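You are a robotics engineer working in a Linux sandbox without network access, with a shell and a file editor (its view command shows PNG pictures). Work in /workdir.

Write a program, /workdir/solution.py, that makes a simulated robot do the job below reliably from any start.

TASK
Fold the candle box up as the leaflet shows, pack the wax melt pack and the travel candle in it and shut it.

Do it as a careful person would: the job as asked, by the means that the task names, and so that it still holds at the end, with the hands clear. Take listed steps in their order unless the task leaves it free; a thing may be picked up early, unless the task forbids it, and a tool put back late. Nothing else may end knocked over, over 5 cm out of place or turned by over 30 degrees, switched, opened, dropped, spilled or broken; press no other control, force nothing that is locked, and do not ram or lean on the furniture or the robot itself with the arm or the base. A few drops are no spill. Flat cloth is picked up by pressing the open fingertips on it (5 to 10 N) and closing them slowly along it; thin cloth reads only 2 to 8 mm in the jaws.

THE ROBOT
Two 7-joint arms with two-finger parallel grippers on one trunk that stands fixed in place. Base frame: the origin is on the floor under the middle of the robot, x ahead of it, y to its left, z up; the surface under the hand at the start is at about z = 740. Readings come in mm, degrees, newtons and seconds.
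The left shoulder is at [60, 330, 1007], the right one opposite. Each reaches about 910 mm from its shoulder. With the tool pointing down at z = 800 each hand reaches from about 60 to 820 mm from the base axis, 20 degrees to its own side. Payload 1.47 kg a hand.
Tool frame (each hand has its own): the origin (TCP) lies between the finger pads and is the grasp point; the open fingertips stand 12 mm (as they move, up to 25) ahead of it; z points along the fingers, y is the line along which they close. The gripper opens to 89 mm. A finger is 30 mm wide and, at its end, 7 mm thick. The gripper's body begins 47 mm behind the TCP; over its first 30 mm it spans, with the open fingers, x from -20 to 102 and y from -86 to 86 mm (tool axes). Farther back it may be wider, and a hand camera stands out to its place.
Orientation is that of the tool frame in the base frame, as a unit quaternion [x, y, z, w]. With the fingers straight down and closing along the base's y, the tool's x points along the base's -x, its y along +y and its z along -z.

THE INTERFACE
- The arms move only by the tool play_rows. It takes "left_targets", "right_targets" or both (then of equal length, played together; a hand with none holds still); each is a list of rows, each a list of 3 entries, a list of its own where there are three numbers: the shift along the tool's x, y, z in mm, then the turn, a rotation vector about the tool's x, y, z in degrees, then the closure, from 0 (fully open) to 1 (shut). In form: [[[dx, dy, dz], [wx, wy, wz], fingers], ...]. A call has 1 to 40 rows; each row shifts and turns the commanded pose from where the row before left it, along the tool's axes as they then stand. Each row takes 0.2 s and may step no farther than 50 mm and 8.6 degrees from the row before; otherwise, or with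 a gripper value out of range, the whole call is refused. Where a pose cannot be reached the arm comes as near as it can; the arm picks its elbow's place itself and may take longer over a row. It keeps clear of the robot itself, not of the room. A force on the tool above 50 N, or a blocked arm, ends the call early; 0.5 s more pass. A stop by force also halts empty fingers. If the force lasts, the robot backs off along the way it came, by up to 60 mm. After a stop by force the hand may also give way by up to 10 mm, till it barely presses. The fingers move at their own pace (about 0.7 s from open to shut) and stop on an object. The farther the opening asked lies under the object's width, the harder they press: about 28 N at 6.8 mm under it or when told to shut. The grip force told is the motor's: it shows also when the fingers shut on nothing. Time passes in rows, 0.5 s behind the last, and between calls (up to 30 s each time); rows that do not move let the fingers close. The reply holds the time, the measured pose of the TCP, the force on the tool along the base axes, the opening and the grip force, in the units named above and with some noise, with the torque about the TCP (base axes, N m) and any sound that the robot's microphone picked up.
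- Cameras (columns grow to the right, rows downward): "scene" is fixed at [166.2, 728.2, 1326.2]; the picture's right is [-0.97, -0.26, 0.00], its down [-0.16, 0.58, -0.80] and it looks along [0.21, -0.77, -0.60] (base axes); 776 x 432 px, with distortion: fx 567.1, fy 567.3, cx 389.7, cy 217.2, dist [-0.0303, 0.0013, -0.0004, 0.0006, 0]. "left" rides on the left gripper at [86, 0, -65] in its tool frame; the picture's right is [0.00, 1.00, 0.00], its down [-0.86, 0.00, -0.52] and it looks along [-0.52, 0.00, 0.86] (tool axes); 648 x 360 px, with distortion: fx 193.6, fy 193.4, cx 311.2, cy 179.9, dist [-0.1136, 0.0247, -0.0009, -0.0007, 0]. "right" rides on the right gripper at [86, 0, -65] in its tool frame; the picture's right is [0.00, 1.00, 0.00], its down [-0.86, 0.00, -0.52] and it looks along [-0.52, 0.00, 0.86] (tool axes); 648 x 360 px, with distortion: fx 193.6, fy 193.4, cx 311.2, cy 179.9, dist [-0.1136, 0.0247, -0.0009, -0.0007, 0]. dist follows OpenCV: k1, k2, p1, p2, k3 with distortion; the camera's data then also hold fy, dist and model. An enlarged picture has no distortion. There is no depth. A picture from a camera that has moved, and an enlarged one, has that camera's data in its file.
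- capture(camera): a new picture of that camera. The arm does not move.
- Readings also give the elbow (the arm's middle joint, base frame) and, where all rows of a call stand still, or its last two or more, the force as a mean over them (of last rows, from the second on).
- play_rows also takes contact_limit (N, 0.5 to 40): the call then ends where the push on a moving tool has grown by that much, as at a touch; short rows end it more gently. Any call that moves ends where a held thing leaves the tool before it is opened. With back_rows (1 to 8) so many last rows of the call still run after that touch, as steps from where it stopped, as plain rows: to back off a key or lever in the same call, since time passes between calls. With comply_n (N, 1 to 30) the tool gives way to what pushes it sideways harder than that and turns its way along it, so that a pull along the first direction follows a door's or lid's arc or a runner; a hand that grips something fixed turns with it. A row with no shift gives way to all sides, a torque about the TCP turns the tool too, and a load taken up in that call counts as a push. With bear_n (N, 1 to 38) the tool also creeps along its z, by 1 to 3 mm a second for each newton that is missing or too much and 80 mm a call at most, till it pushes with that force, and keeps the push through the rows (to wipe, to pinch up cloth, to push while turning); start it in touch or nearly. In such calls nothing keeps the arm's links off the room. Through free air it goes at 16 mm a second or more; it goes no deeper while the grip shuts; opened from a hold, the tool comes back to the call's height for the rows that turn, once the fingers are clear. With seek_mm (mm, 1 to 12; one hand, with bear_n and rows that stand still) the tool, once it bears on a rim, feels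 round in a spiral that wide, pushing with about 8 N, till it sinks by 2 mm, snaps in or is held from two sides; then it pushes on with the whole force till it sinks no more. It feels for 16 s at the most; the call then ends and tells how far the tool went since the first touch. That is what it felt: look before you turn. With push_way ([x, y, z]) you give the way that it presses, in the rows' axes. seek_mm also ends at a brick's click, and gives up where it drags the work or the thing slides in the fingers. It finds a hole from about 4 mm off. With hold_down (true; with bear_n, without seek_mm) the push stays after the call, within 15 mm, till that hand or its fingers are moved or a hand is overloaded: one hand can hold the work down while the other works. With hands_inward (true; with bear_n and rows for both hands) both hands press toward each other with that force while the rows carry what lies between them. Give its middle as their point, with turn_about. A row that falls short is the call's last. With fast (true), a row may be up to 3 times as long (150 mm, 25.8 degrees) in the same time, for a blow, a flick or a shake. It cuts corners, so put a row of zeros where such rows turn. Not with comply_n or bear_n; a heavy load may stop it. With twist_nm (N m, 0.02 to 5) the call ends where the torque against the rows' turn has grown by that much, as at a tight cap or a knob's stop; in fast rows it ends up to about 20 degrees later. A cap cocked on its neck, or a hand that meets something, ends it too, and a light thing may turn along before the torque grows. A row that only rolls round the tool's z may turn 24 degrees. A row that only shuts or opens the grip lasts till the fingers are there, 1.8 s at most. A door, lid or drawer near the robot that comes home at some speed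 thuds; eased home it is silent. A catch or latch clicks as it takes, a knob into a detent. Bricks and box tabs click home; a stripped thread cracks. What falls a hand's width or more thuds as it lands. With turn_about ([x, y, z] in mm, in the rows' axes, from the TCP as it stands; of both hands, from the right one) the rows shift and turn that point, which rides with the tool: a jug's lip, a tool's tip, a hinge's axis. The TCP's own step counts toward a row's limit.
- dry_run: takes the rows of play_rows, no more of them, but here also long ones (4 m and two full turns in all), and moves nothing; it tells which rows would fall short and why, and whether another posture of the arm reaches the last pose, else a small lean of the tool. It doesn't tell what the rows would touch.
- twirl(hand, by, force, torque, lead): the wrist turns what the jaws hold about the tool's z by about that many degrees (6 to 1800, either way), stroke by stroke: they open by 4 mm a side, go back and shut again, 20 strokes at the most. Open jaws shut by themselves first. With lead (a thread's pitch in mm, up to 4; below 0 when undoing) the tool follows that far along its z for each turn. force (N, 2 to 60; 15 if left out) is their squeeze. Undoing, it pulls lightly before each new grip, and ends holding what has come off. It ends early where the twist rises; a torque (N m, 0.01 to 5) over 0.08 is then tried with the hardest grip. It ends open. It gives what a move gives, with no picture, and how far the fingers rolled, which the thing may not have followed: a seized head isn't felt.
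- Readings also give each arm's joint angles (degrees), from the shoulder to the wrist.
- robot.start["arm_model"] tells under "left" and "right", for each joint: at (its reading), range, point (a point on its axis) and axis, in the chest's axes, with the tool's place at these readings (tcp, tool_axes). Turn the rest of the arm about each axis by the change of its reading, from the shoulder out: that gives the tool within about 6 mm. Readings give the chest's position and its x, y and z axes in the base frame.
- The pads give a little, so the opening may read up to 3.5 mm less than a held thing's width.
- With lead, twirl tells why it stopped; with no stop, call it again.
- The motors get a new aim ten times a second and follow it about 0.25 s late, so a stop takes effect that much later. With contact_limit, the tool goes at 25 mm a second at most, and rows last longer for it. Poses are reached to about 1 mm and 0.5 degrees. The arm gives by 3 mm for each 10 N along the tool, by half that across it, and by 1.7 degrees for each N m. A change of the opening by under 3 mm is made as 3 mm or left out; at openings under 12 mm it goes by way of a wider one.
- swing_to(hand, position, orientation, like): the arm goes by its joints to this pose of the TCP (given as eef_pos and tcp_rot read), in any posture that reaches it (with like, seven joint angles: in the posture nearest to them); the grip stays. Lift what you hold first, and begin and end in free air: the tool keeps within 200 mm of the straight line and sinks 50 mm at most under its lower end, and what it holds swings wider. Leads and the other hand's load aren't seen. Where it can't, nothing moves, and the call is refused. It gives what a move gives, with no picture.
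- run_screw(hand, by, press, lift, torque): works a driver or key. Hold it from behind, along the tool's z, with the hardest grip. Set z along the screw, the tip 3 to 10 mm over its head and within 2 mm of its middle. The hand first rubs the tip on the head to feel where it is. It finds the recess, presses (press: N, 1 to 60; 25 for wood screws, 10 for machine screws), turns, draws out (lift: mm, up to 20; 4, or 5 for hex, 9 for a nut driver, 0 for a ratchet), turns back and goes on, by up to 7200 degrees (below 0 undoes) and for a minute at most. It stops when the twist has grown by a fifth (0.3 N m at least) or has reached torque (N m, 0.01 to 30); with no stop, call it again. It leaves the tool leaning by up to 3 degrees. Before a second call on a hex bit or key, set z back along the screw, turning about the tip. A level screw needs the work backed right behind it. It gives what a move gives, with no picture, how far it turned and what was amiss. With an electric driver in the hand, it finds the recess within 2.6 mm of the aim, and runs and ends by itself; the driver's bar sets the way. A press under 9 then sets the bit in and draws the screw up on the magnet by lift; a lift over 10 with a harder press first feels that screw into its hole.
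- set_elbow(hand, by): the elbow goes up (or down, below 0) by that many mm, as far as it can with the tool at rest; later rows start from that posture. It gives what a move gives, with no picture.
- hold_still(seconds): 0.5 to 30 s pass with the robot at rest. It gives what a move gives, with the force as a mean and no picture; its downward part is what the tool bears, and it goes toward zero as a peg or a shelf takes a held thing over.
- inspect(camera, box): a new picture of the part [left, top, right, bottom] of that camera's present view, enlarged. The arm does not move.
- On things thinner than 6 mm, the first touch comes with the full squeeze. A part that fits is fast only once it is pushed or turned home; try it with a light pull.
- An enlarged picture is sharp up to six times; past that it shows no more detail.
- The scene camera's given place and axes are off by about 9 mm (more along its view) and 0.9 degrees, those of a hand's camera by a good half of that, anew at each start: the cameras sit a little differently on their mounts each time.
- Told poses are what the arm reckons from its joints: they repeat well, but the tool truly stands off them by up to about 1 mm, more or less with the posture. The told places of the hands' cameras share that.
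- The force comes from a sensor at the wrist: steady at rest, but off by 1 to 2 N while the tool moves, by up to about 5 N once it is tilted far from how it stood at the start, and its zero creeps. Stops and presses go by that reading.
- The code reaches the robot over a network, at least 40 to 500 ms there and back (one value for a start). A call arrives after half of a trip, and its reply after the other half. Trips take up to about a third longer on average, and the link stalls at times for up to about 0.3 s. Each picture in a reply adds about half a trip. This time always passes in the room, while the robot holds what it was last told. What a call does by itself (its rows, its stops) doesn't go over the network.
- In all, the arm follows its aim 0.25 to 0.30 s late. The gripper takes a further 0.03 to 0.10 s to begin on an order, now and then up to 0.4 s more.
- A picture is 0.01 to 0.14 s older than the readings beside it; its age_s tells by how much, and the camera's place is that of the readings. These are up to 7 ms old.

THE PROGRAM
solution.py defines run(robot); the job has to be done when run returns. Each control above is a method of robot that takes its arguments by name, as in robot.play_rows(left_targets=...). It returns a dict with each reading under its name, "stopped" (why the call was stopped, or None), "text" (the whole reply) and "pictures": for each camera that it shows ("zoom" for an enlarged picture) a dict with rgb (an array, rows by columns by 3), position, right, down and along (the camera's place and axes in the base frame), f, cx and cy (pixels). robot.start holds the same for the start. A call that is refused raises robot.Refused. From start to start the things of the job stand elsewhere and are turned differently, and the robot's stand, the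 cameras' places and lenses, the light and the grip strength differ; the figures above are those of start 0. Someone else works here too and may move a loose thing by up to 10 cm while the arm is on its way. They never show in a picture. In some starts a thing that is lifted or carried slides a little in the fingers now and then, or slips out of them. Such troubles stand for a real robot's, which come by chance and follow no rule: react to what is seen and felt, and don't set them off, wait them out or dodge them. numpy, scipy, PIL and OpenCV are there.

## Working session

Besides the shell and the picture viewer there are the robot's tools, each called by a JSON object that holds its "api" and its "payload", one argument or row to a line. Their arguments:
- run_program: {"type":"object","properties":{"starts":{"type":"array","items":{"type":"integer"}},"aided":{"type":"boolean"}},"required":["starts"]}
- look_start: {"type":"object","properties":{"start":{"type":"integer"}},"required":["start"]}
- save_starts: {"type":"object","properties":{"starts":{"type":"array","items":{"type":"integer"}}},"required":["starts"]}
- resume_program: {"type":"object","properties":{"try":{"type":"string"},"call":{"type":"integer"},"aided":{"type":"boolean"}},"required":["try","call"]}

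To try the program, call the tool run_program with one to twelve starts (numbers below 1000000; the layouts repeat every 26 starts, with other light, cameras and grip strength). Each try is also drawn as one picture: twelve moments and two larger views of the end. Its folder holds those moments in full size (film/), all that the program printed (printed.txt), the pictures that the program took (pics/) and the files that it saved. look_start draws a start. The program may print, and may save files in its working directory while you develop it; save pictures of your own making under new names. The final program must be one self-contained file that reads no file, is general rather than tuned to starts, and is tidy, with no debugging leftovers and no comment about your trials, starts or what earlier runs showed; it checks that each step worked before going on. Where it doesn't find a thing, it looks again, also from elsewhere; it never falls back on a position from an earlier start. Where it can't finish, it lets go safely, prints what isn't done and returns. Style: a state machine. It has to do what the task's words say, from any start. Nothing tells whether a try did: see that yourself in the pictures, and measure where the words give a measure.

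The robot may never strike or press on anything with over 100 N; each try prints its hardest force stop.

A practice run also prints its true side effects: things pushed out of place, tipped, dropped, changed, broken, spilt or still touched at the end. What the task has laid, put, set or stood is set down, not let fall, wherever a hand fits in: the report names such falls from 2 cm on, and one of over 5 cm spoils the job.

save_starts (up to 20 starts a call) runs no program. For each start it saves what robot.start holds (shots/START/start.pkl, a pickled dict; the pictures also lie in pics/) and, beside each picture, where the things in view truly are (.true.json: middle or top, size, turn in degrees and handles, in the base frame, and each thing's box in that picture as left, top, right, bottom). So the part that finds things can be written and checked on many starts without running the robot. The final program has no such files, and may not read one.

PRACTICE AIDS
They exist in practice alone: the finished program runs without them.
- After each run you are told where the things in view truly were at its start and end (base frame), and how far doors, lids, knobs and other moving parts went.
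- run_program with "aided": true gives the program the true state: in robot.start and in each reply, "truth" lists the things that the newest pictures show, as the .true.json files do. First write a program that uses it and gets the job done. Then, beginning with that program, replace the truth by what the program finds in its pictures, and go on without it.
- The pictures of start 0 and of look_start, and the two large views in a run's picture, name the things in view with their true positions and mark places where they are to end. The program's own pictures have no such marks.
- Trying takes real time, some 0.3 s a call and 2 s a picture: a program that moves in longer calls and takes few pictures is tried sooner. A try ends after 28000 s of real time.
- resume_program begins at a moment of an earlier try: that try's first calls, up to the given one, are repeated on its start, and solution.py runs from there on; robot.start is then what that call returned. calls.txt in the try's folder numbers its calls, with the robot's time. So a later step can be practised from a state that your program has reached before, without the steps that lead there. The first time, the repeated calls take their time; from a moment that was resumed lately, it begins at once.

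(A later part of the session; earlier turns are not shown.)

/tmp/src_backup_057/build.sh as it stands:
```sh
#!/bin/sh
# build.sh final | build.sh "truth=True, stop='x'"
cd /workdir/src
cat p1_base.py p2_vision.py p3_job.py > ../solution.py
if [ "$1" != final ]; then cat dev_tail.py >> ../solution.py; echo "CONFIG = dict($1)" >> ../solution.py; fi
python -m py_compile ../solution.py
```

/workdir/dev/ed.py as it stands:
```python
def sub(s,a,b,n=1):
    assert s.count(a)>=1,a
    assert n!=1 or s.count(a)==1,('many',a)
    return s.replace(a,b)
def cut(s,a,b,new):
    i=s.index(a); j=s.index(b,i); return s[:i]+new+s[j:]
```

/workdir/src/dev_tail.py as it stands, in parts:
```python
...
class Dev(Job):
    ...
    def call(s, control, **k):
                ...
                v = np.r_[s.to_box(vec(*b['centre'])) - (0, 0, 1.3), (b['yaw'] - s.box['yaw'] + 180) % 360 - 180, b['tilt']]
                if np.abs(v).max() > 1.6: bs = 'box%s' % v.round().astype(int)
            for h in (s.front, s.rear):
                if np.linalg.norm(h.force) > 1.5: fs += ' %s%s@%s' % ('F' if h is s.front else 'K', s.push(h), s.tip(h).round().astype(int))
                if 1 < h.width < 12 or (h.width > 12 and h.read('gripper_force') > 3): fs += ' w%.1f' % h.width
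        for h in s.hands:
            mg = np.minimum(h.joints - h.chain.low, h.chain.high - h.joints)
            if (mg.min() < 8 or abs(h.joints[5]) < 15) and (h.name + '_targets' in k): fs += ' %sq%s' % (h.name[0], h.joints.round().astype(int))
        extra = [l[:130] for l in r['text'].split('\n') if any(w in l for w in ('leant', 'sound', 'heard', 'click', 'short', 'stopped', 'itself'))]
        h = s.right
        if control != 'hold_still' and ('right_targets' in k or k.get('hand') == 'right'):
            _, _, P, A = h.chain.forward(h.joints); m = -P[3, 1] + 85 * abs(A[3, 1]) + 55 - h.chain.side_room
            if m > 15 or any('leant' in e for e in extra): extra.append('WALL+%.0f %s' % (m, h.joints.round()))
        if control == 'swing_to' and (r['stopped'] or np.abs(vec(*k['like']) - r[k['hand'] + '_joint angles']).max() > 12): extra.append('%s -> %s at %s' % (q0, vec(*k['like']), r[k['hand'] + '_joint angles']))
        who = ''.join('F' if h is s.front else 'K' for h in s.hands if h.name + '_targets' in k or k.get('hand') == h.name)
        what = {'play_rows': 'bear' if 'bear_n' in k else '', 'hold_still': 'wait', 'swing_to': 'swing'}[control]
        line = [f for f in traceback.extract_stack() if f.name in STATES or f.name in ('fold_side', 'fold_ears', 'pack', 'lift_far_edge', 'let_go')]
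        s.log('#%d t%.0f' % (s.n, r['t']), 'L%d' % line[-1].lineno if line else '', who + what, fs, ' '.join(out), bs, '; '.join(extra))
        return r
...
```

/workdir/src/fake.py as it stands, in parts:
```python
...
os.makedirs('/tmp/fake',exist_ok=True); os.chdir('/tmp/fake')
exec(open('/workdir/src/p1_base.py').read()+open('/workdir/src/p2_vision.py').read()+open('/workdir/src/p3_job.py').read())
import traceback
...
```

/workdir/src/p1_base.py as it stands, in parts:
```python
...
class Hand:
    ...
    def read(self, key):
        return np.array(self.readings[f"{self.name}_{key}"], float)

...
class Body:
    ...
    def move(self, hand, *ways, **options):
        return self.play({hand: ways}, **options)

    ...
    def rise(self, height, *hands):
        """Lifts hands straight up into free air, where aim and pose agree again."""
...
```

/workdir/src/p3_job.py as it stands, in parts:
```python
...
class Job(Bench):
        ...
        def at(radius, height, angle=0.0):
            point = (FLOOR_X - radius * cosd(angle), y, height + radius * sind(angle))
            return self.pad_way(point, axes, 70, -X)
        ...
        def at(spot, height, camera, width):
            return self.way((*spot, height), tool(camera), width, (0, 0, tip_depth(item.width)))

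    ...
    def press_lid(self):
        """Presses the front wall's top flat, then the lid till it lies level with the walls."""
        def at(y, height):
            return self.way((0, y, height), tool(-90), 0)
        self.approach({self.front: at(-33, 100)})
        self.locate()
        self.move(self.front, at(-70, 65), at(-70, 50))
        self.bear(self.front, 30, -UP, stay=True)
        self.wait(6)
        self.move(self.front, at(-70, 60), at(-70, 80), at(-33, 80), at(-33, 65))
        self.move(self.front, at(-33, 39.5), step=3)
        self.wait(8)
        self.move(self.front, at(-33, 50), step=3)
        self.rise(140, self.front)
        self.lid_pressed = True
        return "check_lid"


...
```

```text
truly, at the start (base frame, mm): candle box middle [496.0, 76.0, 741.0], turned 166.0 degrees; wax melt pack middle [678.0, -72.0, 752.0], turned 152.0 degrees; candle box inside top [496.0, 74.0, 743.0], turned 166.0 degrees; travel candle middle [679.0, 178.0, 754.0], turned -119.0 degrees; yellow t-shirt middle [490.0, 436.0, 768.0], its own corners (two of the hem, then the upper outer ends) [[427.0, 454.0, 742.0], [456.0, 367.0, 742.0], [486.0, 340.0, 741.0], [446.0, 518.0, 741.0]], the middle of its top edge [590.0, 415.0, 742.0], 20% lying open; candle box lid flap middle [438.0, -153.0, 741.0], turned to 0.0 degrees (shut 90.0, open 0.0); towel middle [519.0, -261.0, 759.0], its own corners [[425.0, -264.0, 741.0], [509.0, -305.0, 741.0], [643.0, -282.0, 741.0], [590.0, -256.0, 772.0]], 20% lying open; candle box lid middle [456.0, -82.0, 741.0], turned to -0.0 degrees (shut 90.0, open 0.0); candle box inner wall middle [528.0, 201.0, 741.0], turned to 0.0 degrees (shut 90.0, open 0.0); candle box right front ear middle [431.0, 180.0, 741.0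], turned to -0.0 degrees (shut 90.0, open 0.0); candle box right lid wing middle [379.0, -65.0, 741.0], turned to 0.0 degrees (shut 90.0, open 0.0); candle box wall top middle [522.0, 179.0, 741.0], turned to 0.0 degrees (shut 90.0, open 0.0); candle box left lid wing middle [532.0, -103.0, 741.0], turned to 0.0 degrees (shut 90.0, open 0.0); candle box front wall middle [517.0, 157.0, 741.0], turned to -0.0 degrees (shut 90.0, open 0.0); candle box back wall middle [476.0, -5.0, 741.0], turned to -0.0 degrees (shut 90.0, open 0.0); candle box right back ear middle [390.0, 17.0, 741.0], turned to 0.0 degrees (shut 90.0, open 0.0)
truly, at the end (base frame, mm): candle box middle [484.0, 108.0, 741.0], turned -179.0 degrees; candle box inside top [484.0, 106.0, 743.0], turned -179.0 degrees; candle box wall top middle [482.0, 169.0, 781.0], turned to 88.3 degrees (shut 90.0, open 0.0); candle box inner wall middle [482.0, 166.0, 761.0], turned to 92.2 degrees (shut 90.0, open 0.0); candle box front wall middle [482.0, 173.0, 761.0], turned to 89.3 degrees (shut 90.0, open 0.0); candle box lid flap middle [483.0, 161.0, 759.0], turned to 81.2 degrees (shut 90.0, open 0.0); candle box lid middle [484.0, 101.0, 777.0], turned to 96.2 degrees (shut 90.0, open 0.0); candle box right side middle [415.0, 106.0, 761.0], turned to 89.8 degrees (shut 90.0, open 0.0); candle box right lid wing middle [419.0, 101.0, 763.0], turned to 87.1 degrees (shut 90.0, open 0.0); candle box left lid wing middle [549.0, 105.0, 763.0], turned to 87.1 degrees (shut 90.0, open 0.0); candle box left side middle [553.0, 110.0, 761.0], turned to 89.8 degrees (shut 90.0, open 0.0); candle box back wall middle [486.0, 43.0, 761.0], turned to 87.0 degrees (shut 90.0, open 0.0); yellow t-shirt middle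 [490.0, 436.0, 768.0], its own corners (two of the hem, then the upper outer ends) [[427.0, 454.0, 742.0], [456.0, 367.0, 742.0], [486.0, 340.0, 741.0], [446.0, 518.0, 741.0]], the middle of its top edge [590.0, 415.0, 742.0], 20% lying open; towel middle [519.0, -261.0, 759.0], its own corners [[425.0, -264.0, 741.0], [509.0, -305.0, 741.0], [643.0, -282.0, 741.0], [590.0, -256.0, 772.0]], 20% lying open; box leaflet middle [847.0, 23.0, 873.0], turned -89.0 degrees; pink tray middle [780.0, -323.0, 754.0], turned -90.0 degrees
truly, parts that move: candle box lid flap turns from 90 (shut) to 0 (open) degrees: 0 at the start, -0.2 to 108 on the way, 81.2 at the end; candle box lid turns from 90 (shut) to 0 (open) degrees: -0 at the start, -1.6 to 96.4 on the way, 96.2 at the end; candle box inner wall turns from 90 (shut) to 0 (open) degrees: 0 at the start, 0 to 121.2 on the way, 92.2 at the end; candle box right front ear turns from 90 (shut) to 0 (open) degrees: -0 at the start, -0.1 to 142.6 on the way, 89.5 at the end; candle box right lid wing turns from 90 (shut) to 0 (open) degrees: 0 at the start, 0 to 98 on the way, 87.1 at the end; candle box wall top turns from 90 (shut) to 0 (open) degrees: 0 at the start, 0 to 88.5 on the way, 88.3 at the end; candle box left lid wing turns from 90 (shut) to 0 (open) degrees: 0 at the start, -0.3 to 95.1 on the way, 87.1 at the end; candle box front wall turns from 90 (shut) to 0 (open) degrees: -0 at the start, -1.2 to 91.5 on the way, 89.3 at the end
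pack_candle: the travel candle has moved.
The box is folded, packed and shut.

start 174: the program ran to its end; ended at 88 s after 62 calls; force stops 0; side effects: none; picture: runs/072_start174/film.png
truly, at the start (base frame, mm): candle box middle [400.0, 145.0, 741.0], turned 157.0 degrees; wax melt pack middle [543.0, -49.0, 752.0], turned 14.0 degrees; candle box inside top [399.0, 143.0, 743.0], turned 157.0 degrees; travel candle middle [568.0, 206.0, 754.0], turned -63.0 degrees; candle box left lid wing middle [407.0, -38.0, 741.0], turned to 0.0 degrees (shut 90.0, open 0.0); candle box left back ear middle [448.0, 34.0, 741.0], turned to 0.0 degrees (shut 90.0, open 0.0); candle box lid middle [336.0, -5.0, 741.0], turned to -0.0 degrees (shut 90.0, open 0.0); candle box lid flap middle [307.0, -73.0, 741.0], turned to 0.0 degrees (shut 90.0, open 0.0); candle box back wall middle [367.0, 67.0, 741.0], turned to -0.0 degrees (shut 90.0, open 0.0); candle box left side middle [481.0, 110.0, 741.0], turned to -0.0 degrees (shut 90.0, open 0.0); towel middle [419.0, -261.0, 759.0], its own corners [[326.0, -264.0, 741.0], [409.0, -305.0, 741.0], [543.0, -282.0, 741.0], [490.0, -256.0, 772.0]], 20% lying open; candle box right lid wing middle [262.0, 24.0, 741.0], turned to 0.0 degrees (shut 90.0, open 0.0); yellow t-shirt middle [390.0, 436.0, 768.0], its own corners (two of the hem, then the upper outer ends) [[327.0, 454.0, 742.0], [356.0, 367.0, 742.0], [386.0, 340.0, 741.0], [346.0, 518.0, 741.0]], the middle of its top edge [490.0, 415.0, 742.0], 20% lying open; candle box inner wall middle [450.0, 263.0, 741.0], turned to 0.0 degrees (shut 90.0, open 0.0); candle box wall top middle [441.0, 243.0, 741.0], turned to -0.0 degrees (shut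 90.0, open 0.0); box leaflet middle [750.0, 22.0, 873.0], turned -90.0 degrees
truly, at the end (base frame, mm): candle box middle [400.0, 147.0, 742.0], turned 158.0 degrees; wax melt pack middle [543.0, -49.0, 752.0], turned 14.0 degrees; candle box inside top [399.0, 145.0, 743.0], turned 158.0 degrees; travel candle middle [568.0, 206.0, 754.0], turned -63.0 degrees; candle box right side middle [318.0, 181.0, 745.0], turned to 10.9 degrees (shut 90.0, open 0.0); candle box right back ear middle [287.0, 104.0, 746.0], turned to 1.4 degrees (shut 90.0, open 0.0); candle box right front ear middle [351.0, 259.0, 745.0], turned to 0.1 degrees (shut 90.0, open 0.0); candle box left side middle [482.0, 113.0, 742.0], turned to 1.2 degrees (shut 90.0, open 0.0); candle box back wall middle [368.0, 70.0, 742.0], turned to -0.2 degrees (shut 90.0, open 0.0); candle box left back ear middle [450.0, 37.0, 742.0], turned to -0.0 degrees (shut 90.0, open 0.0); candle box right lid wing middle [264.0, 25.0, 742.0], turned to 1.4 degrees (shut 90.0, open 0.0); candle box left front ear middle [514.0, 192.0, 742.0], turned to -0.0 degrees (shut 90.0, open 0.0); candle box front wall middle [432.0, 224.0, 742.0], turned to 1.1 degrees (shut 90.0, open 0.0); candle box wall top middle [440.0, 246.0, 742.0], turned to -0.0 degrees (shut 90.0, open 0.0); candle box lid middle [338.0, -3.0, 742.0], turned to 0.1 degrees (shut 90.0, open 0.0); candle box left lid wing middle [410.0, -35.0, 742.0], turned to 0.0 degrees (shut 90.0, open 0.0)
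truly, parts that move: candle box left lid wing turns from 90 (shut) to 0 (open) degrees: 0 at the start, 0 to 0 on the way, 0 at the end; candle box left back ear turns from 90 (shut) to 0 (open) degrees: 0 at the start, 0 to 0 on the way, -0 at the end; candle box lid turns from 90 (shut) to 0 (open) degrees: -0 at the start, -0 to 1.1 on the way, 0.1 at the end; candle box lid flap turns from 90 (shut) to 0 (open) degrees: 0 at the start, 0 to 0 on the way, 0 at the end; candle box back wall turns from 90 (shut) to 0 (open) degrees: -0 at the start, -0.2 to 9.3 on the way, -0.2 at the end; candle box left side turns from 90 (shut) to 0 (open) degrees: -0 at the start, -0 to 5.6 on the way, 1.2 at the end; candle box right lid wing turns from 90 (shut) to 0 (open) degrees: 0 at the start, 0 to 2.6 on the way, 1.4 at the end; candle box inner wall turns from 90 (shut) to 0 (open) degrees: 0 at the start, 0 to 0 on the way, -0 at the end
fold_near_side: a pose was out of reach.
The right hand could not draw back fully: a pose was out of reach.
fold_near_side: a pose was out of reach.
The right hand could not draw back fully: a pose was out of reach.
fold_near_side: a pose was out of reach.
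The right hand could not draw back fully: a pose was out of reach.
fold_near_side: a pose was out of reach.
The right hand could not draw back fully: a pose was out of reach.
Not done: fold near side and the steps after it.
```

```bash
cd /workdir; ls runs/072_start174; wc -l runs/072_start174/calls.txt; tail -32 runs/072_start174/calls.txt | cut -c1-260
```

```text
calls.txt
film
film.png
pics
printed.txt
solution.py
62 runs/072_start174/calls.txt
31 52.3 s play_rows
32 52.4 s capture
33 52.5 s capture
34 54.2 s play_rows
35 55.5 s play_rows
36 56.7 s play_rows
37 57.9 s play_rows
38 59.4 s play_rows
39 60.4 s play_rows
40 62.0 s play_rows
41 63.0 s play_rows
42 64.2 s play_rows
43 65.6 s play_rows
44 66.8 s play_rows
45 68.3 s play_rows
46 69.3 s play_rows
47 70.7 s play_rows
48 71.5 s play_rows
49 72.6 s play_rows
50 74.0 s play_rows
51 75.2 s play_rows
52 76.6 s play_rows
53 77.7 s play_rows
54 79.1 s play_rows
55 79.9 s play_rows
56 81.2 s play_rows
57 82.1 s play_rows
58 83.3 s play_rows
59 84.7 s play_rows
60 85.8 s play_rows
61 87.2 s play_rows
62 88.1 s play_rows
```

```bash
cd /workdir
grep -n -i "short\|reach\|refus" runs/072_start166/calls.txt runs/072_start167/calls.txt | cut -c1-330 | head -20
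```

```text
(no output)
```

View /workdir/runs/072_start174/film.png

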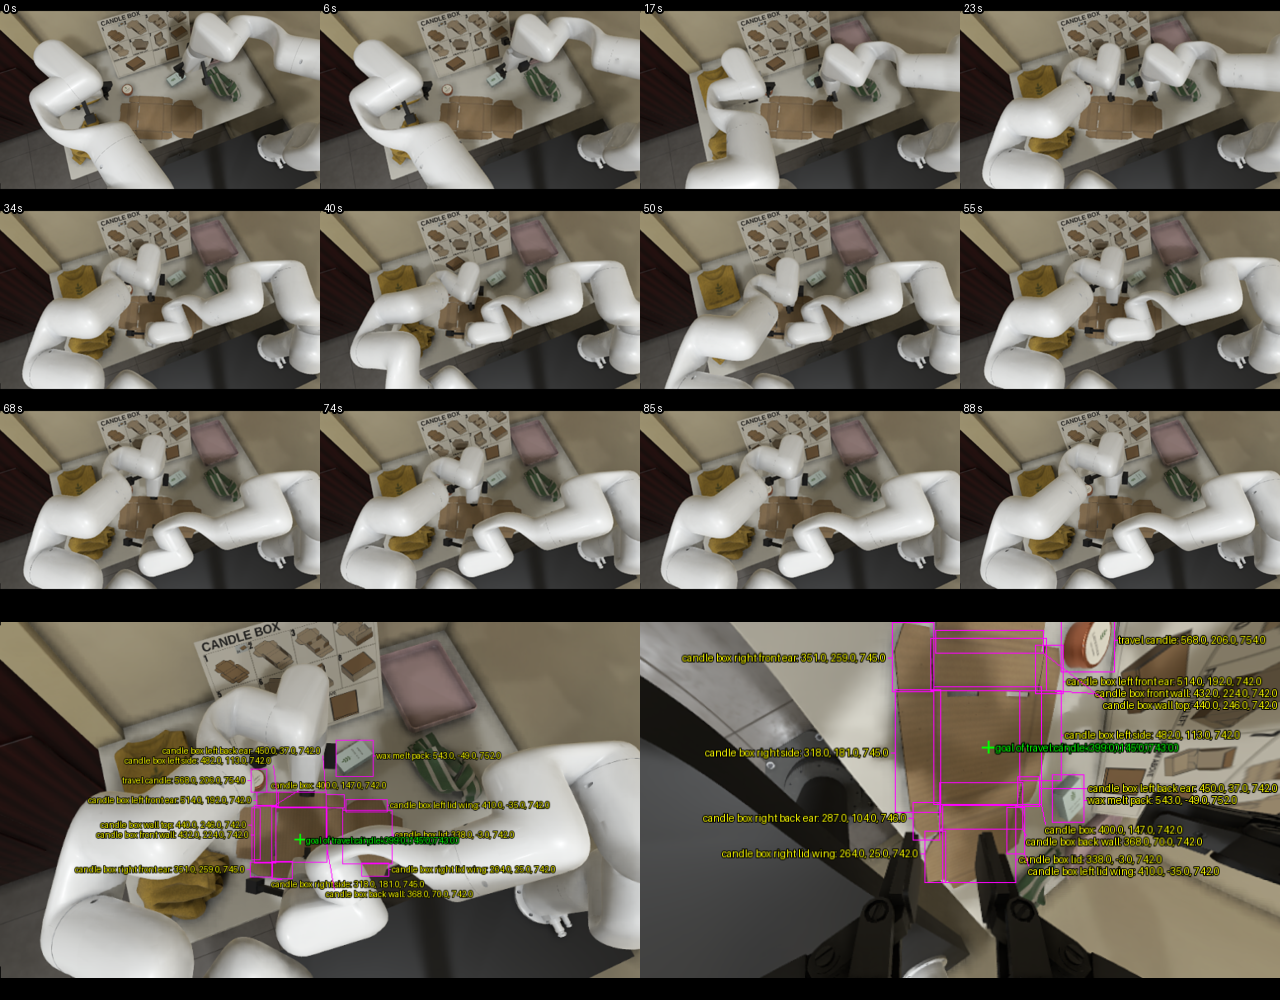

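```bash
cd /workdir; head -34 runs/072_start174/calls.txt | tr '\n' ';'; echo; ls runs/072_start174/pics | tail -8 | tr '\n' ' '; for s in 166 167; do echo; grep -n swing runs/072_start$s/calls.txt | cut -d: -f2 | tr '\n' ';'; done; sed -n 70,88p src/fake.py | cut -c1-250
```

```text
1 5.8 s play_rows;2 7.3 s play_rows;3 11.5 s swing_to;4 13.2 s play_rows;5 13.2 s capture;6 13.4 s capture;7 16.6 s play_rows;8 19.6 s play_rows;9 19.7 s capture;10 19.9 s capture;11 22.6 s play_rows;12 24.0 s play_rows;13 27.9 s swing_to;14 29.9 s play_rows;15 30.0 s capture;16 30.1 s capture;17 32.0 s play_rows;18 33.7 s play_rows;19 36.3 s play_rows;20 36.4 s capture;21 36.5 s capture;22 38.4 s play_rows;23 39.7 s play_rows;24 40.7 s play_rows;25 41.7 s play_rows;26 42.7 s play_rows;27 44.1 s play_rows;28 45.1 s play_rows;29 48.2 s play_rows;30 50.2 s hold_still;31 52.3 s play_rows;32 52.4 s capture;33 52.5 s capture;34 54.2 s play_rows;
026_left.json 026_left.png 027_right.json 027_right.png 041_left.json 041_left.png 042_right.json 042_right.png 
3 11.7 s swing_to;13 31.7 s swing_to;39 68.5 s swing_to;94 173.1 s swing_to;160 323.9 s swing_to;209 406.1 s swing_to;234 430.7 s swing_to;
11 30.2 s swing_to;32 65.3 s swing_to;50 106.5 s swing_to;53 111.2 s swing_to;91 183.6 s swing_to;94 190.4 s swing_to;135 295.5 s swing_to;138 301.3 s swing_to;174 371.5 s swing_to;196 419.4 s swing_to;260 523.3 s swing_to;286 579.5 s swing_to;293 594.3 s swing_to;343 677.3 s swing_to;        elif s.n in(1,12,23): s.snag=vec(s.edge+136,mid+286,740)
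        f=os.environ.get('FROM')
        if f:
            s.box.update(s.work_place(400,90,112),near=77,far=77); s.robot.rec.clear()
            if f.startswith(('pack','tuck')): s.box.update(s.work_place(440,130,95),back=46,flap=54,**WALL_LOCKED,**{'near wing':48,'far wing':48}); s.nc=1
            if f.startswith('tuck'): s.packed=[WAX.name,CANDLE.name]; s.box.update(s.free_place())
            if f=='crease_lid': s.nc=1
        return f or 'crease_near_side'
    def make_room(s):
        b=dict(s.box); r=Job.make_room(s)
        if s.unpacked(): print('room',s.n,len(s.packed),round(s.box['x']-b['x']),round(s.box['y']-b['y']))
        return r
    def take_course(s,hand,way,courses):
        if os.environ.get('V'): print(s.robot.where() if 0 else [f.lineno-OFF for f in traceback.extract_stack() if f.name in ST or f.name in('fold_side','fold_ears','pack')][-1],hand.name,way.position,*['\n    %.0f %s'%(c.cost,c.swing and c.swing.po
        Job.take_course(s,hand,way,courses)
def find_item(*a,**k): return None
Hand.width=property(lambda s: float(s.read('grip_width'))+(4 if 45<s.read('grip_width')<51 else 0))
for n in map(int,sys.argv[1:]):
    r=Fake(n); r.sw=[]; j=J(r); j.n=n; j.run()
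```

```bash
cd /workdir; python - <<'EOF'
exec(open('/workdir/dev/ed.py').read())
s=open('src/dev_tail.py').read()
s=sub(s,"extra = [l[:130] for l in","extra = [l[:330 if 'short' in l else 130] for l in")
s=sub(s,"        h = s.right\n","        if any('short' in e for e in extra): extra.append('qL%s qR%s' % (s.left.joints, s.right.joints))\n        h = s.right\n")
open('src/dev_tail.py','w').write(s)
s=open('src/p3_job.py').read()
s=sub(s,"""        self.move(self.front, at(-70, 60), at(-70, 80), at(-33, 80), at(-33, 65))
""","""        self.rise(90, self.front)
        self.move(self.front, at(-33, 90), at(-33, 65))
""")
open('src/p3_job.py','w').write(s)
EOF
sh src/build.sh "truth=False, tries=1"
```

```text
(no output)
```

{"api": "run_program", "payload": {
  "starts": [174,166,167],
  "aided": true
}}

```text
start 174: the program ran to its end; ended at 62 s after 40 calls; force stops 0; side effects: none; picture: runs/073_start174/film.png
truly, at the start (base frame, mm): candle box middle [400.0, 145.0, 741.0], turned 157.0 degrees; wax melt pack middle [543.0, -49.0, 752.0], turned 14.0 degrees; candle box inside top [399.0, 143.0, 743.0], turned 157.0 degrees; travel candle middle [568.0, 206.0, 754.0], turned -63.0 degrees; candle box left lid wing middle [407.0, -38.0, 741.0], turned to 0.0 degrees (shut 90.0, open 0.0); candle box left back ear middle [448.0, 34.0, 741.0], turned to 0.0 degrees (shut 90.0, open 0.0); candle box lid middle [336.0, -5.0, 741.0], turned to -0.0 degrees (shut 90.0, open 0.0); candle box lid flap middle [307.0, -73.0, 741.0], turned to 0.0 degrees (shut 90.0, open 0.0); candle box back wall middle [367.0, 67.0, 741.0], turned to -0.0 degrees (shut 90.0, open 0.0); candle box left side middle [481.0, 110.0, 741.0],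 turned to -0.0 degrees (shut 90.0, open 0.0); towel middle [419.0, -261.0, 759.0], its own corners [[326.0, -264.0, 741.0], [409.0, -305.0, 741.0], [543.0, -282.0, 741.0], [490.0, -256.0, 772.0]], 20% lying open; candle box right lid wing middle [262.0, 24.0, 741.0], turned to 0.0 degrees (shut 90.0, open 0.0); yellow t-shirt middle [390.0, 436.0, 768.0], its own corners (two of the hem, then the upper outer ends) [[327.0, 454.0, 742.0], [356.0, 367.0, 742.0], [386.0, 340.0, 741.0], [346.0, 518.0, 741.0]], the middle of its top edge [490.0, 415.0, 742.0], 20% lying open; candle box inner wall middle [450.0, 263.0, 741.0], turned to 0.0 degrees (shut 90.0, open 0.0); candle box wall top middle [441.0, 243.0, 741.0], turned to -0.0 degrees (shut 90.0, open 0.0); box leaflet middle [750.0, 22.0, 873.0], turned -90.0 degrees
truly, at the end (base frame, mm): candle box middle [400.0, 147.0, 742.0], turned 157.0 degrees; wax melt pack middle [543.0, -49.0, 752.0], turned 14.0 degrees; candle box inside top [400.0, 146.0, 743.0], turned 157.0 degrees; travel candle middle [568.0, 206.0, 754.0], turned -63.0 degrees; candle box right side middle [319.0, 181.0, 745.0], turned to 10.9 degrees (shut 90.0, open 0.0); candle box left side middle [482.0, 113.0, 742.0], turned to 0.9 degrees (shut 90.0, open 0.0); candle box right back ear middle [287.0, 105.0, 746.0], turned to 1.2 degrees (shut 90.0, open 0.0); candle box left back ear middle [450.0, 37.0, 742.0], turned to -0.0 degrees (shut 90.0, open 0.0); candle box back wall middle [368.0, 70.0, 742.0], turned to -0.0 degrees (shut 90.0, open 0.0); candle box right front ear middle [352.0, 260.0, 745.0], turned to 0.1 degrees (shut 90.0, open 0.0); candle box left front ear middle [515.0, 192.0, 742.0], turned to -0.0 degrees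 (shut 90.0, open 0.0); candle box front wall middle [433.0, 225.0, 742.0], turned to 1.1 degrees (shut 90.0, open 0.0); candle box wall top middle [441.0, 246.0, 742.0], turned to -0.0 degrees (shut 90.0, open 0.0); candle box right lid wing middle [264.0, 26.0, 742.0], turned to 1.4 degrees (shut 90.0, open 0.0); candle box left lid wing middle [410.0, -35.0, 742.0], turned to -0.0 degrees (shut 90.0, open 0.0); candle box lid middle [338.0, -2.0, 742.0], turned to 0.0 degrees (shut 90.0, open 0.0)
truly, parts that move: candle box left lid wing turns from 90 (shut) to 0 (open) degrees: 0 at the start, 0 to 0 on the way, -0 at the end; candle box left back ear turns from 90 (shut) to 0 (open) degrees: 0 at the start, 0 to 0 on the way, -0 at the end; candle box lid turns from 90 (shut) to 0 (open) degrees: -0 at the start, -0 to 0.9 on the way, 0 at the end; candle box lid flap turns from 90 (shut) to 0 (open) degrees: 0 at the start, 0 to 0 on the way, 0 at the end; candle box back wall turns from 90 (shut) to 0 (open) degrees: -0 at the start, -0 to 9.3 on the way, -0 at the end; candle box left side turns from 90 (shut) to 0 (open) degrees: -0 at the start, -0 to 5.6 on the way, 0.9 at the end; candle box right lid wing turns from 90 (shut) to 0 (open) degrees: 0 at the start, 0 to 2.6 on the way, 1.4 at the end; candle box inner wall turns from 90 (shut) to 0 (open) degrees: 0 at the start, 0 to 0 on the way, -0 at the end
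fold_near_side: a pose was out of reach.
Not done: fold near side and the steps after it.

start 166: the program ran to its end; ended at 341 s after 173 calls; force stops 0; side effects: none; picture: runs/073_start166/film.png
truly, at the start (base frame, mm): candle box middle [365.0, 159.0, 741.0], turned -149.0 degrees; wax melt pack middle [567.0, -112.0, 752.0], turned 60.0 degrees; candle box inside top [366.0, 157.0, 743.0], turned -149.0 degrees; travel candle middle [575.0, 211.0, 754.0], turned -109.0 degrees; yellow t-shirt middle [390.0, 436.0, 768.0], its own corners (two of the hem, then the upper outer ends) [[327.0, 454.0, 742.0], [356.0, 367.0, 742.0], [386.0, 340.0, 741.0], [346.0, 518.0, 741.0]], the middle of its top edge [490.0, 415.0, 742.0], 20% lying open; folded yellow t-shirt middle [670.0, 427.0, 771.0], turned -89.0 degrees; candle box left front ear middle [397.0, 277.0, 741.0], turned to -0.0 degrees (shut 90.0, open 0.0); candle box right lid wing middle [382.0, -23.0, 741.0], turned to 0.0 degrees (shut 90.0, open 0.0); folded yellow t-shirt middle [680.0, 431.0, 750.0], turned -91.0 degrees; candle box lid flap middle [486.0, -44.0, 741.0], turned to 0.0 degrees (shut 90.0, open 0.0); candle box left side middle [441.0, 204.0, 741.0], turned to -0.0 degrees (shut 90.0, open 0.0); candle box lid middle [448.0, 20.0, 741.0], turned to -0.0 degrees (shut 90.0, open 0.0); candle box right back ear middle [332.0, 42.0, 741.0], turned to 0.0 degrees (shut 90.0, open 0.0); towel middle [419.0, -261.0, 759.0], its own corners [[325.0, -264.0, 741.0], [409.0, -305.0, 741.0], [543.0, -282.0, 741.0], [490.0, -256.0, 772.0]], 20% lying open; candle box inner wall middle [299.0, 270.0, 741.0], turned to 0.0 degrees (shut 90.0, open 0.0); candle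 box wall top middle [310.0, 250.0, 741.0], turned to 0.0 degrees (shut 90.0, open 0.0)
truly, at the end (base frame, mm): candle box middle [392.0, 149.0, 742.0], turned -174.0 degrees; wax melt pack middle [567.0, -112.0, 752.0], turned 60.0 degrees; candle box inside top [392.0, 147.0, 743.0], turned -174.0 degrees; travel candle middle [575.0, 211.0, 754.0], turned -109.0 degrees; candle box inner wall middle [385.0, 219.0, 787.0], turned to 68.9 degrees (shut 90.0, open 0.0); candle box right front ear middle [335.0, 207.0, 766.0], turned to 83.0 degrees (shut 90.0, open 0.0); candle box front wall middle [384.0, 224.0, 757.0], turned to 52.5 degrees (shut 90.0, open 0.0); candle box left front ear middle [436.0, 217.0, 766.0], turned to 82.7 degrees (shut 90.0, open 0.0); candle box right side middle [318.0, 141.0, 761.0], turned to 76.2 degrees (shut 90.0, open 0.0); candle box left side middle [465.0, 156.0, 761.0], turned to 75.1 degrees (shut 90.0, open 0.0); candle box lid middle [408.0, -13.0, 742.0], turned to -0.0 degrees (shut 90.0, open 0.0); candle box right back ear middle [346.0, 80.0, 766.0], turned to 82.4 degrees (shut 90.0, open 0.0); candle box left back ear middle [450.0, 90.0, 766.0], turned to 81.4 degrees (shut 90.0, open 0.0); candle box right lid wing middle [330.0, -23.0, 742.0], turned to 1.4 degrees (shut 90.0, open 0.0); candle box lid flap middle [415.0, -86.0, 742.0], turned to 0.0 degrees (shut 90.0, open 0.0); candle box back wall middle [400.0, 65.0, 742.0], turned to 0.0 degrees (shut 90.0, open 0.0)
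truly, parts that move: candle box left front ear turns from 90 (shut) to 0 (open) degrees: -0 at the start, -0 to 141.8 on the way, 82.7 at the end; candle box right lid wing turns from 90 (shut) to 0 (open) degrees: 0 at the start, 0 to 2.7 on the way, 1.4 at the end; candle box lid flap turns from 90 (shut) to 0 (open) degrees: 0 at the start, 0 to 0 on the way, 0 at the end; candle box left side turns from 90 (shut) to 0 (open) degrees: -0 at the start, -0 to 127.4 on the way, 75.1 at the end; candle box lid turns from 90 (shut) to 0 (open) degrees: -0 at the start, -0 to 10.4 on the way, -0 at the end; candle box right back ear turns from 90 (shut) to 0 (open) degrees: 0 at the start, -0.2 to 142.6 on the way, 82.4 at the end; candle box inner wall turns from 90 (shut) to 0 (open) degrees: 0 at the start, 0 to 121.8 on the way, 68.9 at the end; candle box wall top turns from 90 (shut) to 0 (open) degrees: 0 at the start, -0.1 to 62 on the way, 34.9 at the end
fold_front_wall: a pose was out of reach.
Not done: fold front wall and the steps after it.

start 167: the program ran to its end; ended at 641 s after 322 calls; force stops 0; side effects: none; picture: runs/073_start167/film.png
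truly, at the start (base frame, mm): candle box middle [427.0, 68.0, 741.0], turned -176.0 degrees; wax melt pack middle [583.0, -178.0, 752.0], turned -92.0 degrees; candle box inside top [427.0, 66.0, 743.0], turned -176.0 degrees; travel candle middle [569.0, 170.0, 754.0], turned -93.0 degrees; pink tray middle [680.0, -373.0, 754.0], turned -90.0 degrees; towel middle [419.0, -311.0, 759.0], its own corners [[326.0, -314.0, 741.0], [409.0, -355.0, 741.0], [543.0, -332.0, 741.0], [490.0, -306.0, 772.0]], 20% lying open; candle box lid flap middle [442.0, -168.0, 741.0], turned to 0.0 degrees (shut 90.0, open 0.0); candle box left lid wing middle [516.0, -92.0, 741.0], turned to 0.0 degrees (shut 90.0, open 0.0); candle box inner wall middle [418.0, 197.0, 741.0], turned to 0.0 degrees (shut 90.0, open 0.0); candle box wall top middle [420.0, 174.0, 741.0], turned to 0.0 degrees (shut 90.0, open 0.0); box leaflet middle [745.0, -3.0, 873.0], turned -90.0 degrees; candle box front wall middle [421.0, 151.0, 741.0], turned to -0.0 degrees (shut 90.0, open 0.0); candle box lid middle [437.0, -94.0, 741.0], turned to -0.0 degrees (shut 90.0, open 0.0); candle box right front ear middle [333.0, 147.0, 741.0], turned to -0.0 degrees (shut 90.0, open 0.0); yellow t-shirt middle [390.0, 386.0, 768.0], its own corners (two of the hem, then the upper outer ends) [[327.0, 404.0, 742.0], [356.0, 317.0, 742.0], [386.0, 290.0, 741.0], [346.0, 468.0, 741.0]], the middle of its top edge [490.0, 365.0, 742.0], 20% lying open; candle box left front ear middle [509.0, 158.0, 741.0], turned to -0.0 degrees (shut 90.0, open 0.0)
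truly, at the end (base frame, mm): candle box middle [436.0, 64.0, 741.0], turned -179.0 degrees; candle box inside top [436.0, 62.0, 743.0], turned -179.0 degrees; candle box wall top middle [435.0, 125.0, 781.0], turned to 86.5 degrees (shut 90.0, open 0.0); candle box lid flap middle [435.0, 117.0, 764.0], turned to 85.5 degrees (shut 90.0, open 0.0); candle box inner wall middle [435.0, 121.0, 762.0], turned to 92.5 degrees (shut 90.0, open 0.0); candle box front wall middle [435.0, 128.0, 761.0], turned to 89.2 degrees (shut 90.0, open 0.0); candle box lid middle [436.0, 57.0, 780.0], turned to 93.7 degrees (shut 90.0, open 0.0); candle box right lid wing middle [371.0, 58.0, 766.0], turned to 86.9 degrees (shut 90.0, open 0.0); candle box right side middle [367.0, 63.0, 761.0], turned to 89.0 degrees (shut 90.0, open 0.0); candle box left lid wing middle [502.0, 60.0, 766.0], turned to 86.9 degrees (shut 90.0, open 0.0); candle box left side middle [506.0, 65.0, 761.0], turned to 89.0 degrees (shut 90.0, open 0.0); candle box back wall middle [437.0, -1.0, 761.0], turned to 86.7 degrees (shut 90.0, open 0.0); candle box left back ear middle [484.0, 4.0, 761.0], turned to 89.2 degrees (shut 90.0, open 0.0); box leaflet middle [745.0, -3.0, 873.0], turned -90.0 degrees; yellow t-shirt middle [390.0, 386.0, 768.0], its own corners (two of the hem, then the upper outer ends) [[327.0, 404.0, 742.0], [356.0, 317.0, 742.0], [386.0, 290.0, 741.0], [346.0, 468.0, 741.0]], the middle of its top edge [490.0, 365.0, 742.0], 20% lying open; towel middle [419.0, -311.0, 759.0], its own corners [[326.0, -314.0, 741.0], [409.0, -355.0, 741.0], [543.0, -332.0, 741.0], [490.0, -306.0, 772.0]], 20% lying open
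truly, parts that move: candle box lid flap turns from 90 (shut) to 0 (open) degrees: 0 at the start, -0.2 to 108.5 on the way, 85.5 at the end; candle box left lid wing turns from 90 (shut) to 0 (open) degrees: 0 at the start, -0.5 to 95 on the way, 86.9 at the end; candle box inner wall turns from 90 (shut) to 0 (open) degrees: 0 at the start, 0 to 121.4 on the way, 92.5 at the end; candle box wall top turns from 90 (shut) to 0 (open) degrees: 0 at the start, -0.1 to 88 on the way, 86.5 at the end; candle box front wall turns from 90 (shut) to 0 (open) degrees: -0 at the start, -0.5 to 91.6 on the way, 89.2 at the end; candle box lid turns from 90 (shut) to 0 (open) degrees: -0 at the start, -1.5 to 93.7 on the way, 93.7 at the end; candle box right front ear turns from 90 (shut) to 0 (open) degrees: -0 at the start, -0.1 to 143.1 on the way, 89.5 at the end; candle box left front ear turns from 90 (shut) to 0 (open) degrees: -0 at the start, -0.2 to 141.8 on the way, 89.5 at the end
The box is folded, packed and shut.
```

```bash
cd /workdir; tail -14 runs/073_start174/log.txt | cut -c1-520; echo; grep -n "short\|leant" runs/073_start166/log.txt runs/073_start167/log.txt | cut -c1-560; echo; grep -B12 FAILED runs/073_start166/log.txt | cut -c1-200
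```

```text
#29 t50 L1173 F K[-0.2 -6 -23.1]@[89 4 5] RS=7 BW=1 LS=1 box[1 -1 8 0 7] 
 loc5 0.81 [0.2 0.2 0.2] rise 7/6
#32 t52 L1154 K RS=11 
== fold_near_side #32 t52 real115 
#33 t53 L1288 F 
#34 t55 L1288 K K[-0.1 1.6 -0.1]@[102 25 97] right hand out of reach, approached as far as the arm can: row 3 (row 3: the arm would meet the other arm; short by 10.0 mm and 4.0 degrees); qL[-29.6 22.1 63.5 119.4 -17.9 66.8 111.4] qR[56.9 24.6 20.4 106.1 -40.5 60.3 32.1]
FAILED a pose was out of reach
#35 t56 L1046 F 
#36 t57 L1047 F K[0.1 1.7 -0.3]@[102 26 97] 
#37 t58 L1048 F K[-0.1 1.6 -0.3]@[102 26 97] 
#38 t60 L1046 K K[0 1.5 -0.1]@[102 26 97] 
#39 t61 L1047 K K[-0 1.6 -0.3]@[106 25 104] right hand out of reach, approached as far as the arm can: row 1 (row 1: the arm would meet the other arm; short by 4.0 mm and 0.0 degrees); qL[-31.6 18.9 66.9 112.5 -14.2 75.4 109 ] qR[57.1 24.2 20.7 105.7 -40 61.2 31.9]
#40 t62 L1048 K K[-0 1.6 -0.3]@[106 26 158] 
end real133 21:58:37 edge 252.0 (np.float64(-216.0), np.float64(332.0)) {'RS': 11, 'LS': 1, 'BW': 1, 'FW': 2, 'RW': 3}

runs/073_start166/log.txt:152:#163 t328 L1399 K F[0.2 -3.8 -31.3]@[-35 -44 2] rq[-62 -24 128 131 29 8 94] right hand out of reach, approached as far as the arm can: row 2 (row 2: the arm would meet the other arm; short by 17.0 mm and 1.0 degrees); qL[24.7 10.8 -0.5 143.2 0.2 24.9 24.1] qR[-62.1 -24.3 127.8 130.7 28.6 8.4 94 ]

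#151 t308 L1391 Fbear F[-1.4 -8.8 -3.4]@[-35 -53 8] K[2.4 5.9 -5.5]@[67 4 9] w3.7 IW=122 WT=56 FW=91 LS=87 box[-2 -9 1 2 0] 
#152 t310 L1392 Fbear F[-0.9 -8.2 -4.7]@[-35 -53 4] K[2.7 6.2 -5.5]@[67 4 9] w3.7 WT=58 box[-2 -9 0 2 0] 
#153 t312 L1392 Fbear F[-11.5 -3.2 -32.5]@[-35 -53 1] K[3.4 6.7 -5.3]@[67 4 9] w3.7 IW=118 WT=61 box[-2 -9 0 2 0] 
#154 t315 L1392 Fbear F[2.6 -2.9 -32.8]@[-35 -53 2] K[3.3 6.3 -4.5]@[67 4 8] w3.7 box[-2 -9 0 2 0] 
#155 t316 L1392 Fbear F[-1.6 -5.3 -31.7]@[-35 -53 2] K[3.3 6.8 -4.2]@[67 4 8] w3.7 box[-2 -9 0 2 0] 
#156 t318 L1392 Fbear F[-0.4 -3.5 -34.3]@[-35 -53 2] K[3.2 6.8 -4.1]@[67 4 8] w3.7 box[-2 -9 0 2 0] 
#157 t322 L1393 K F[0.9 -4 -31.4]@[-35 -54 2] box[-2 -9 0 2 0] 
#158 t324 L1397 K F[0.4 -2.7 -32.2]@[-35 -44 2] box[-2 1 0 2 0] 
#159 t325 L1397 Kswing F[0.8 -3.6 -31.7]@[-35 -44 2] box[-2 1 0 2 0] 
#160 t327 L1397 K F[0.3 -4.5 -31.4]@[-35 -44 2] rq[-51 -22 117 135 25 10 98] box[-2 1 0 2 0] 
 loc21 0.90 [0.5 0.6 0.3] 
#163 t328 L1399 K F[0.2 -3.8 -31.3]@[-35 -44 2] rq[-62 -24 128 131 29 8 94] right hand out of reach, approached as far as the arm can: row 2 (row 2: the arm would meet the other arm; short by 17.0 mm 
FAILED a pose was out of reach
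```

```bash
cd /workdir; grep -h "short by" runs/06[5-9]*/log.txt runs/07*/log.txt | cut -c1-260 | head -20; echo; grep -h "REFUSED" runs/06[2-9]*/log.txt runs/07*/log.txt | cut -c1-200 | sed 's/^#[0-9]* //' | sort | uniq -c | sort -rn | head; cat dev/replay.py | cut -c1-220
```

```text
#84 t154 L1212 KF rq[56 0 -9 156 -16 13 135] LS=75 FL=-0 LID=1 box[-13 42 2 2 1] right hand out of reach, approached as far as the arm can: row 1 (row 1: the arm can't take that pose from this posture; short by 
#17 t40 F w7.6 box[9 4 1 -2 0] right hand out of reach, approached as far as the arm can: row 3 (row 3: the arm is stretched; short by 19.0 mm and 3.0 degrees)
#24 t52 F box[9 4 1 -3 0] right hand out of reach, approached as far as the arm can: row 1 (row 1: the arm is stretched; short by 21.0 mm and 0.0 degrees)
#76 t154 KF LFE=1 FL=-0 LID=0 LS=74 RFE=1 -shirt[442 416 763] tee[4 34 49 1] box[12 -57 1 -6 1] left hand out of reach, approached as far as the arm can: row 1 (row 1: the arm can't take that pose from this posture; short by 0
#163 t328 L1399 K F[0.2 -3.8 -31.3]@[-35 -44 2] rq[-62 -24 128 131 29 8 94] right hand out of reach, approached as far as the arm can: row 2 (row 2: the arm would meet the other arm; short by 17.0 mm and 1.0 degrees); qL[24.7 10.8 -0.5 143.2 0.2 24.9 24.1] qR[
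#34 t55 L1288 K K[-0.1 1.6 -0.1]@[102 25 97] right hand out of reach, approached as far as the arm can: row 3 (row 3: the arm would meet the other arm; short by 10.0 mm and 4.0 degrees); qL[-29.6 22.1 63.5 119.4 -17.9 66.8 111.4] qR[56.9 24.6 20.4 106.1 -40.5 
#39 t61 L1047 K K[-0 1.6 -0.3]@[106 25 104] right hand out of reach, approached as far as the arm can: row 1 (row 1: the arm would meet the other arm; short by 4.0 mm and 0.0 degrees); qL[-31.6 18.9 66.9 112.5 -14.2 75.4 109 ] qR[57.1 24.2 20.7 105.7 -40 61.2 

      2 play_rows REFUSED play_rows was refused: the controller broke the call off; the robot may have moved
"replay.py RUN_startS STATE_N [V]: plans a state offline from the joints of the last look before it"
import sys,os,glob,pickle
RUN,sn=sys.argv[1],int(sys.argv[2]); V=int(sys.argv[3]) if len(sys.argv)>3 else 4; sys.argv=sys.argv[:1]
exec(open('/workdir/src/fake.py').read())
D='/workdir/runs/'+RUN; d=pickle.load(open(f'{D}/state_{sn:03d}.pkl','rb'))
looks=[pickle.load(open(f,'rb')) for f in sorted(glob.glob(D+'/look_*.pkl'))]; L=[l for l in looks if l['call']<=sn][-1]; rd=L['shots'][-1]
r=Fake(0); r.sw=[]; r.start={**rd,**d['model']}; r.ch={h:Chain(r.start,h) for h in('left','right')}
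for h in r.ch:
    r.q[h]=np.array(d['joints'][h] if 'joints' in d else rd[h+'_joint angles'])
    if 'joints' not in d:
        p,R,_,_=r.ch[h].forward(r.q[h]); r.q[h]=r.ch[h].follow(r.q[h],[Way(p,R,0),Way(*d['aims'][h])])[0][-1]
    r.cmd[h]=r.ch[h].forward(r.q[h])[:2]
r.start.update(r.reply())
j=J(r); j.box,j.edge,j.cloths,j.region,j.right.chain.side_room=d['box'],d['edge'],d['cloths'],d['region'],d['room']; j.front,j.rear=j.hands[::j.box['mirror']]
j.places=d['items']; j.packed=d.get('packed',[]); j.snag=d.get('snag')
print('look call',L['call'],'room',d['room'],r.q)
sw=r.swing_to
def swing_to(hand,position,orientation,like):
    ch=r.ch[hand]; print('SWING',hand,r.q[hand],'->',np.array(like))
    for t in np.linspace(0,1,9):
        q=r.q[hand]+t*(np.array(like)-r.q[hand]); p,_,P,A=ch.forward(q); print('    ',q,'tcp',p,'elbow',P[3],'bend',ch.skeleton(P,A)[2],'wrist',P[5],'measure %.0f'%(-P[3,1]+85*abs(A[3,1])+55))
    return sw(hand,position,orientation,like)
r.swing_to=swing_to; os.environ['V']=str(V)
Rehearsal(j).plan(d['state']); getattr(j,d['state'])()
```

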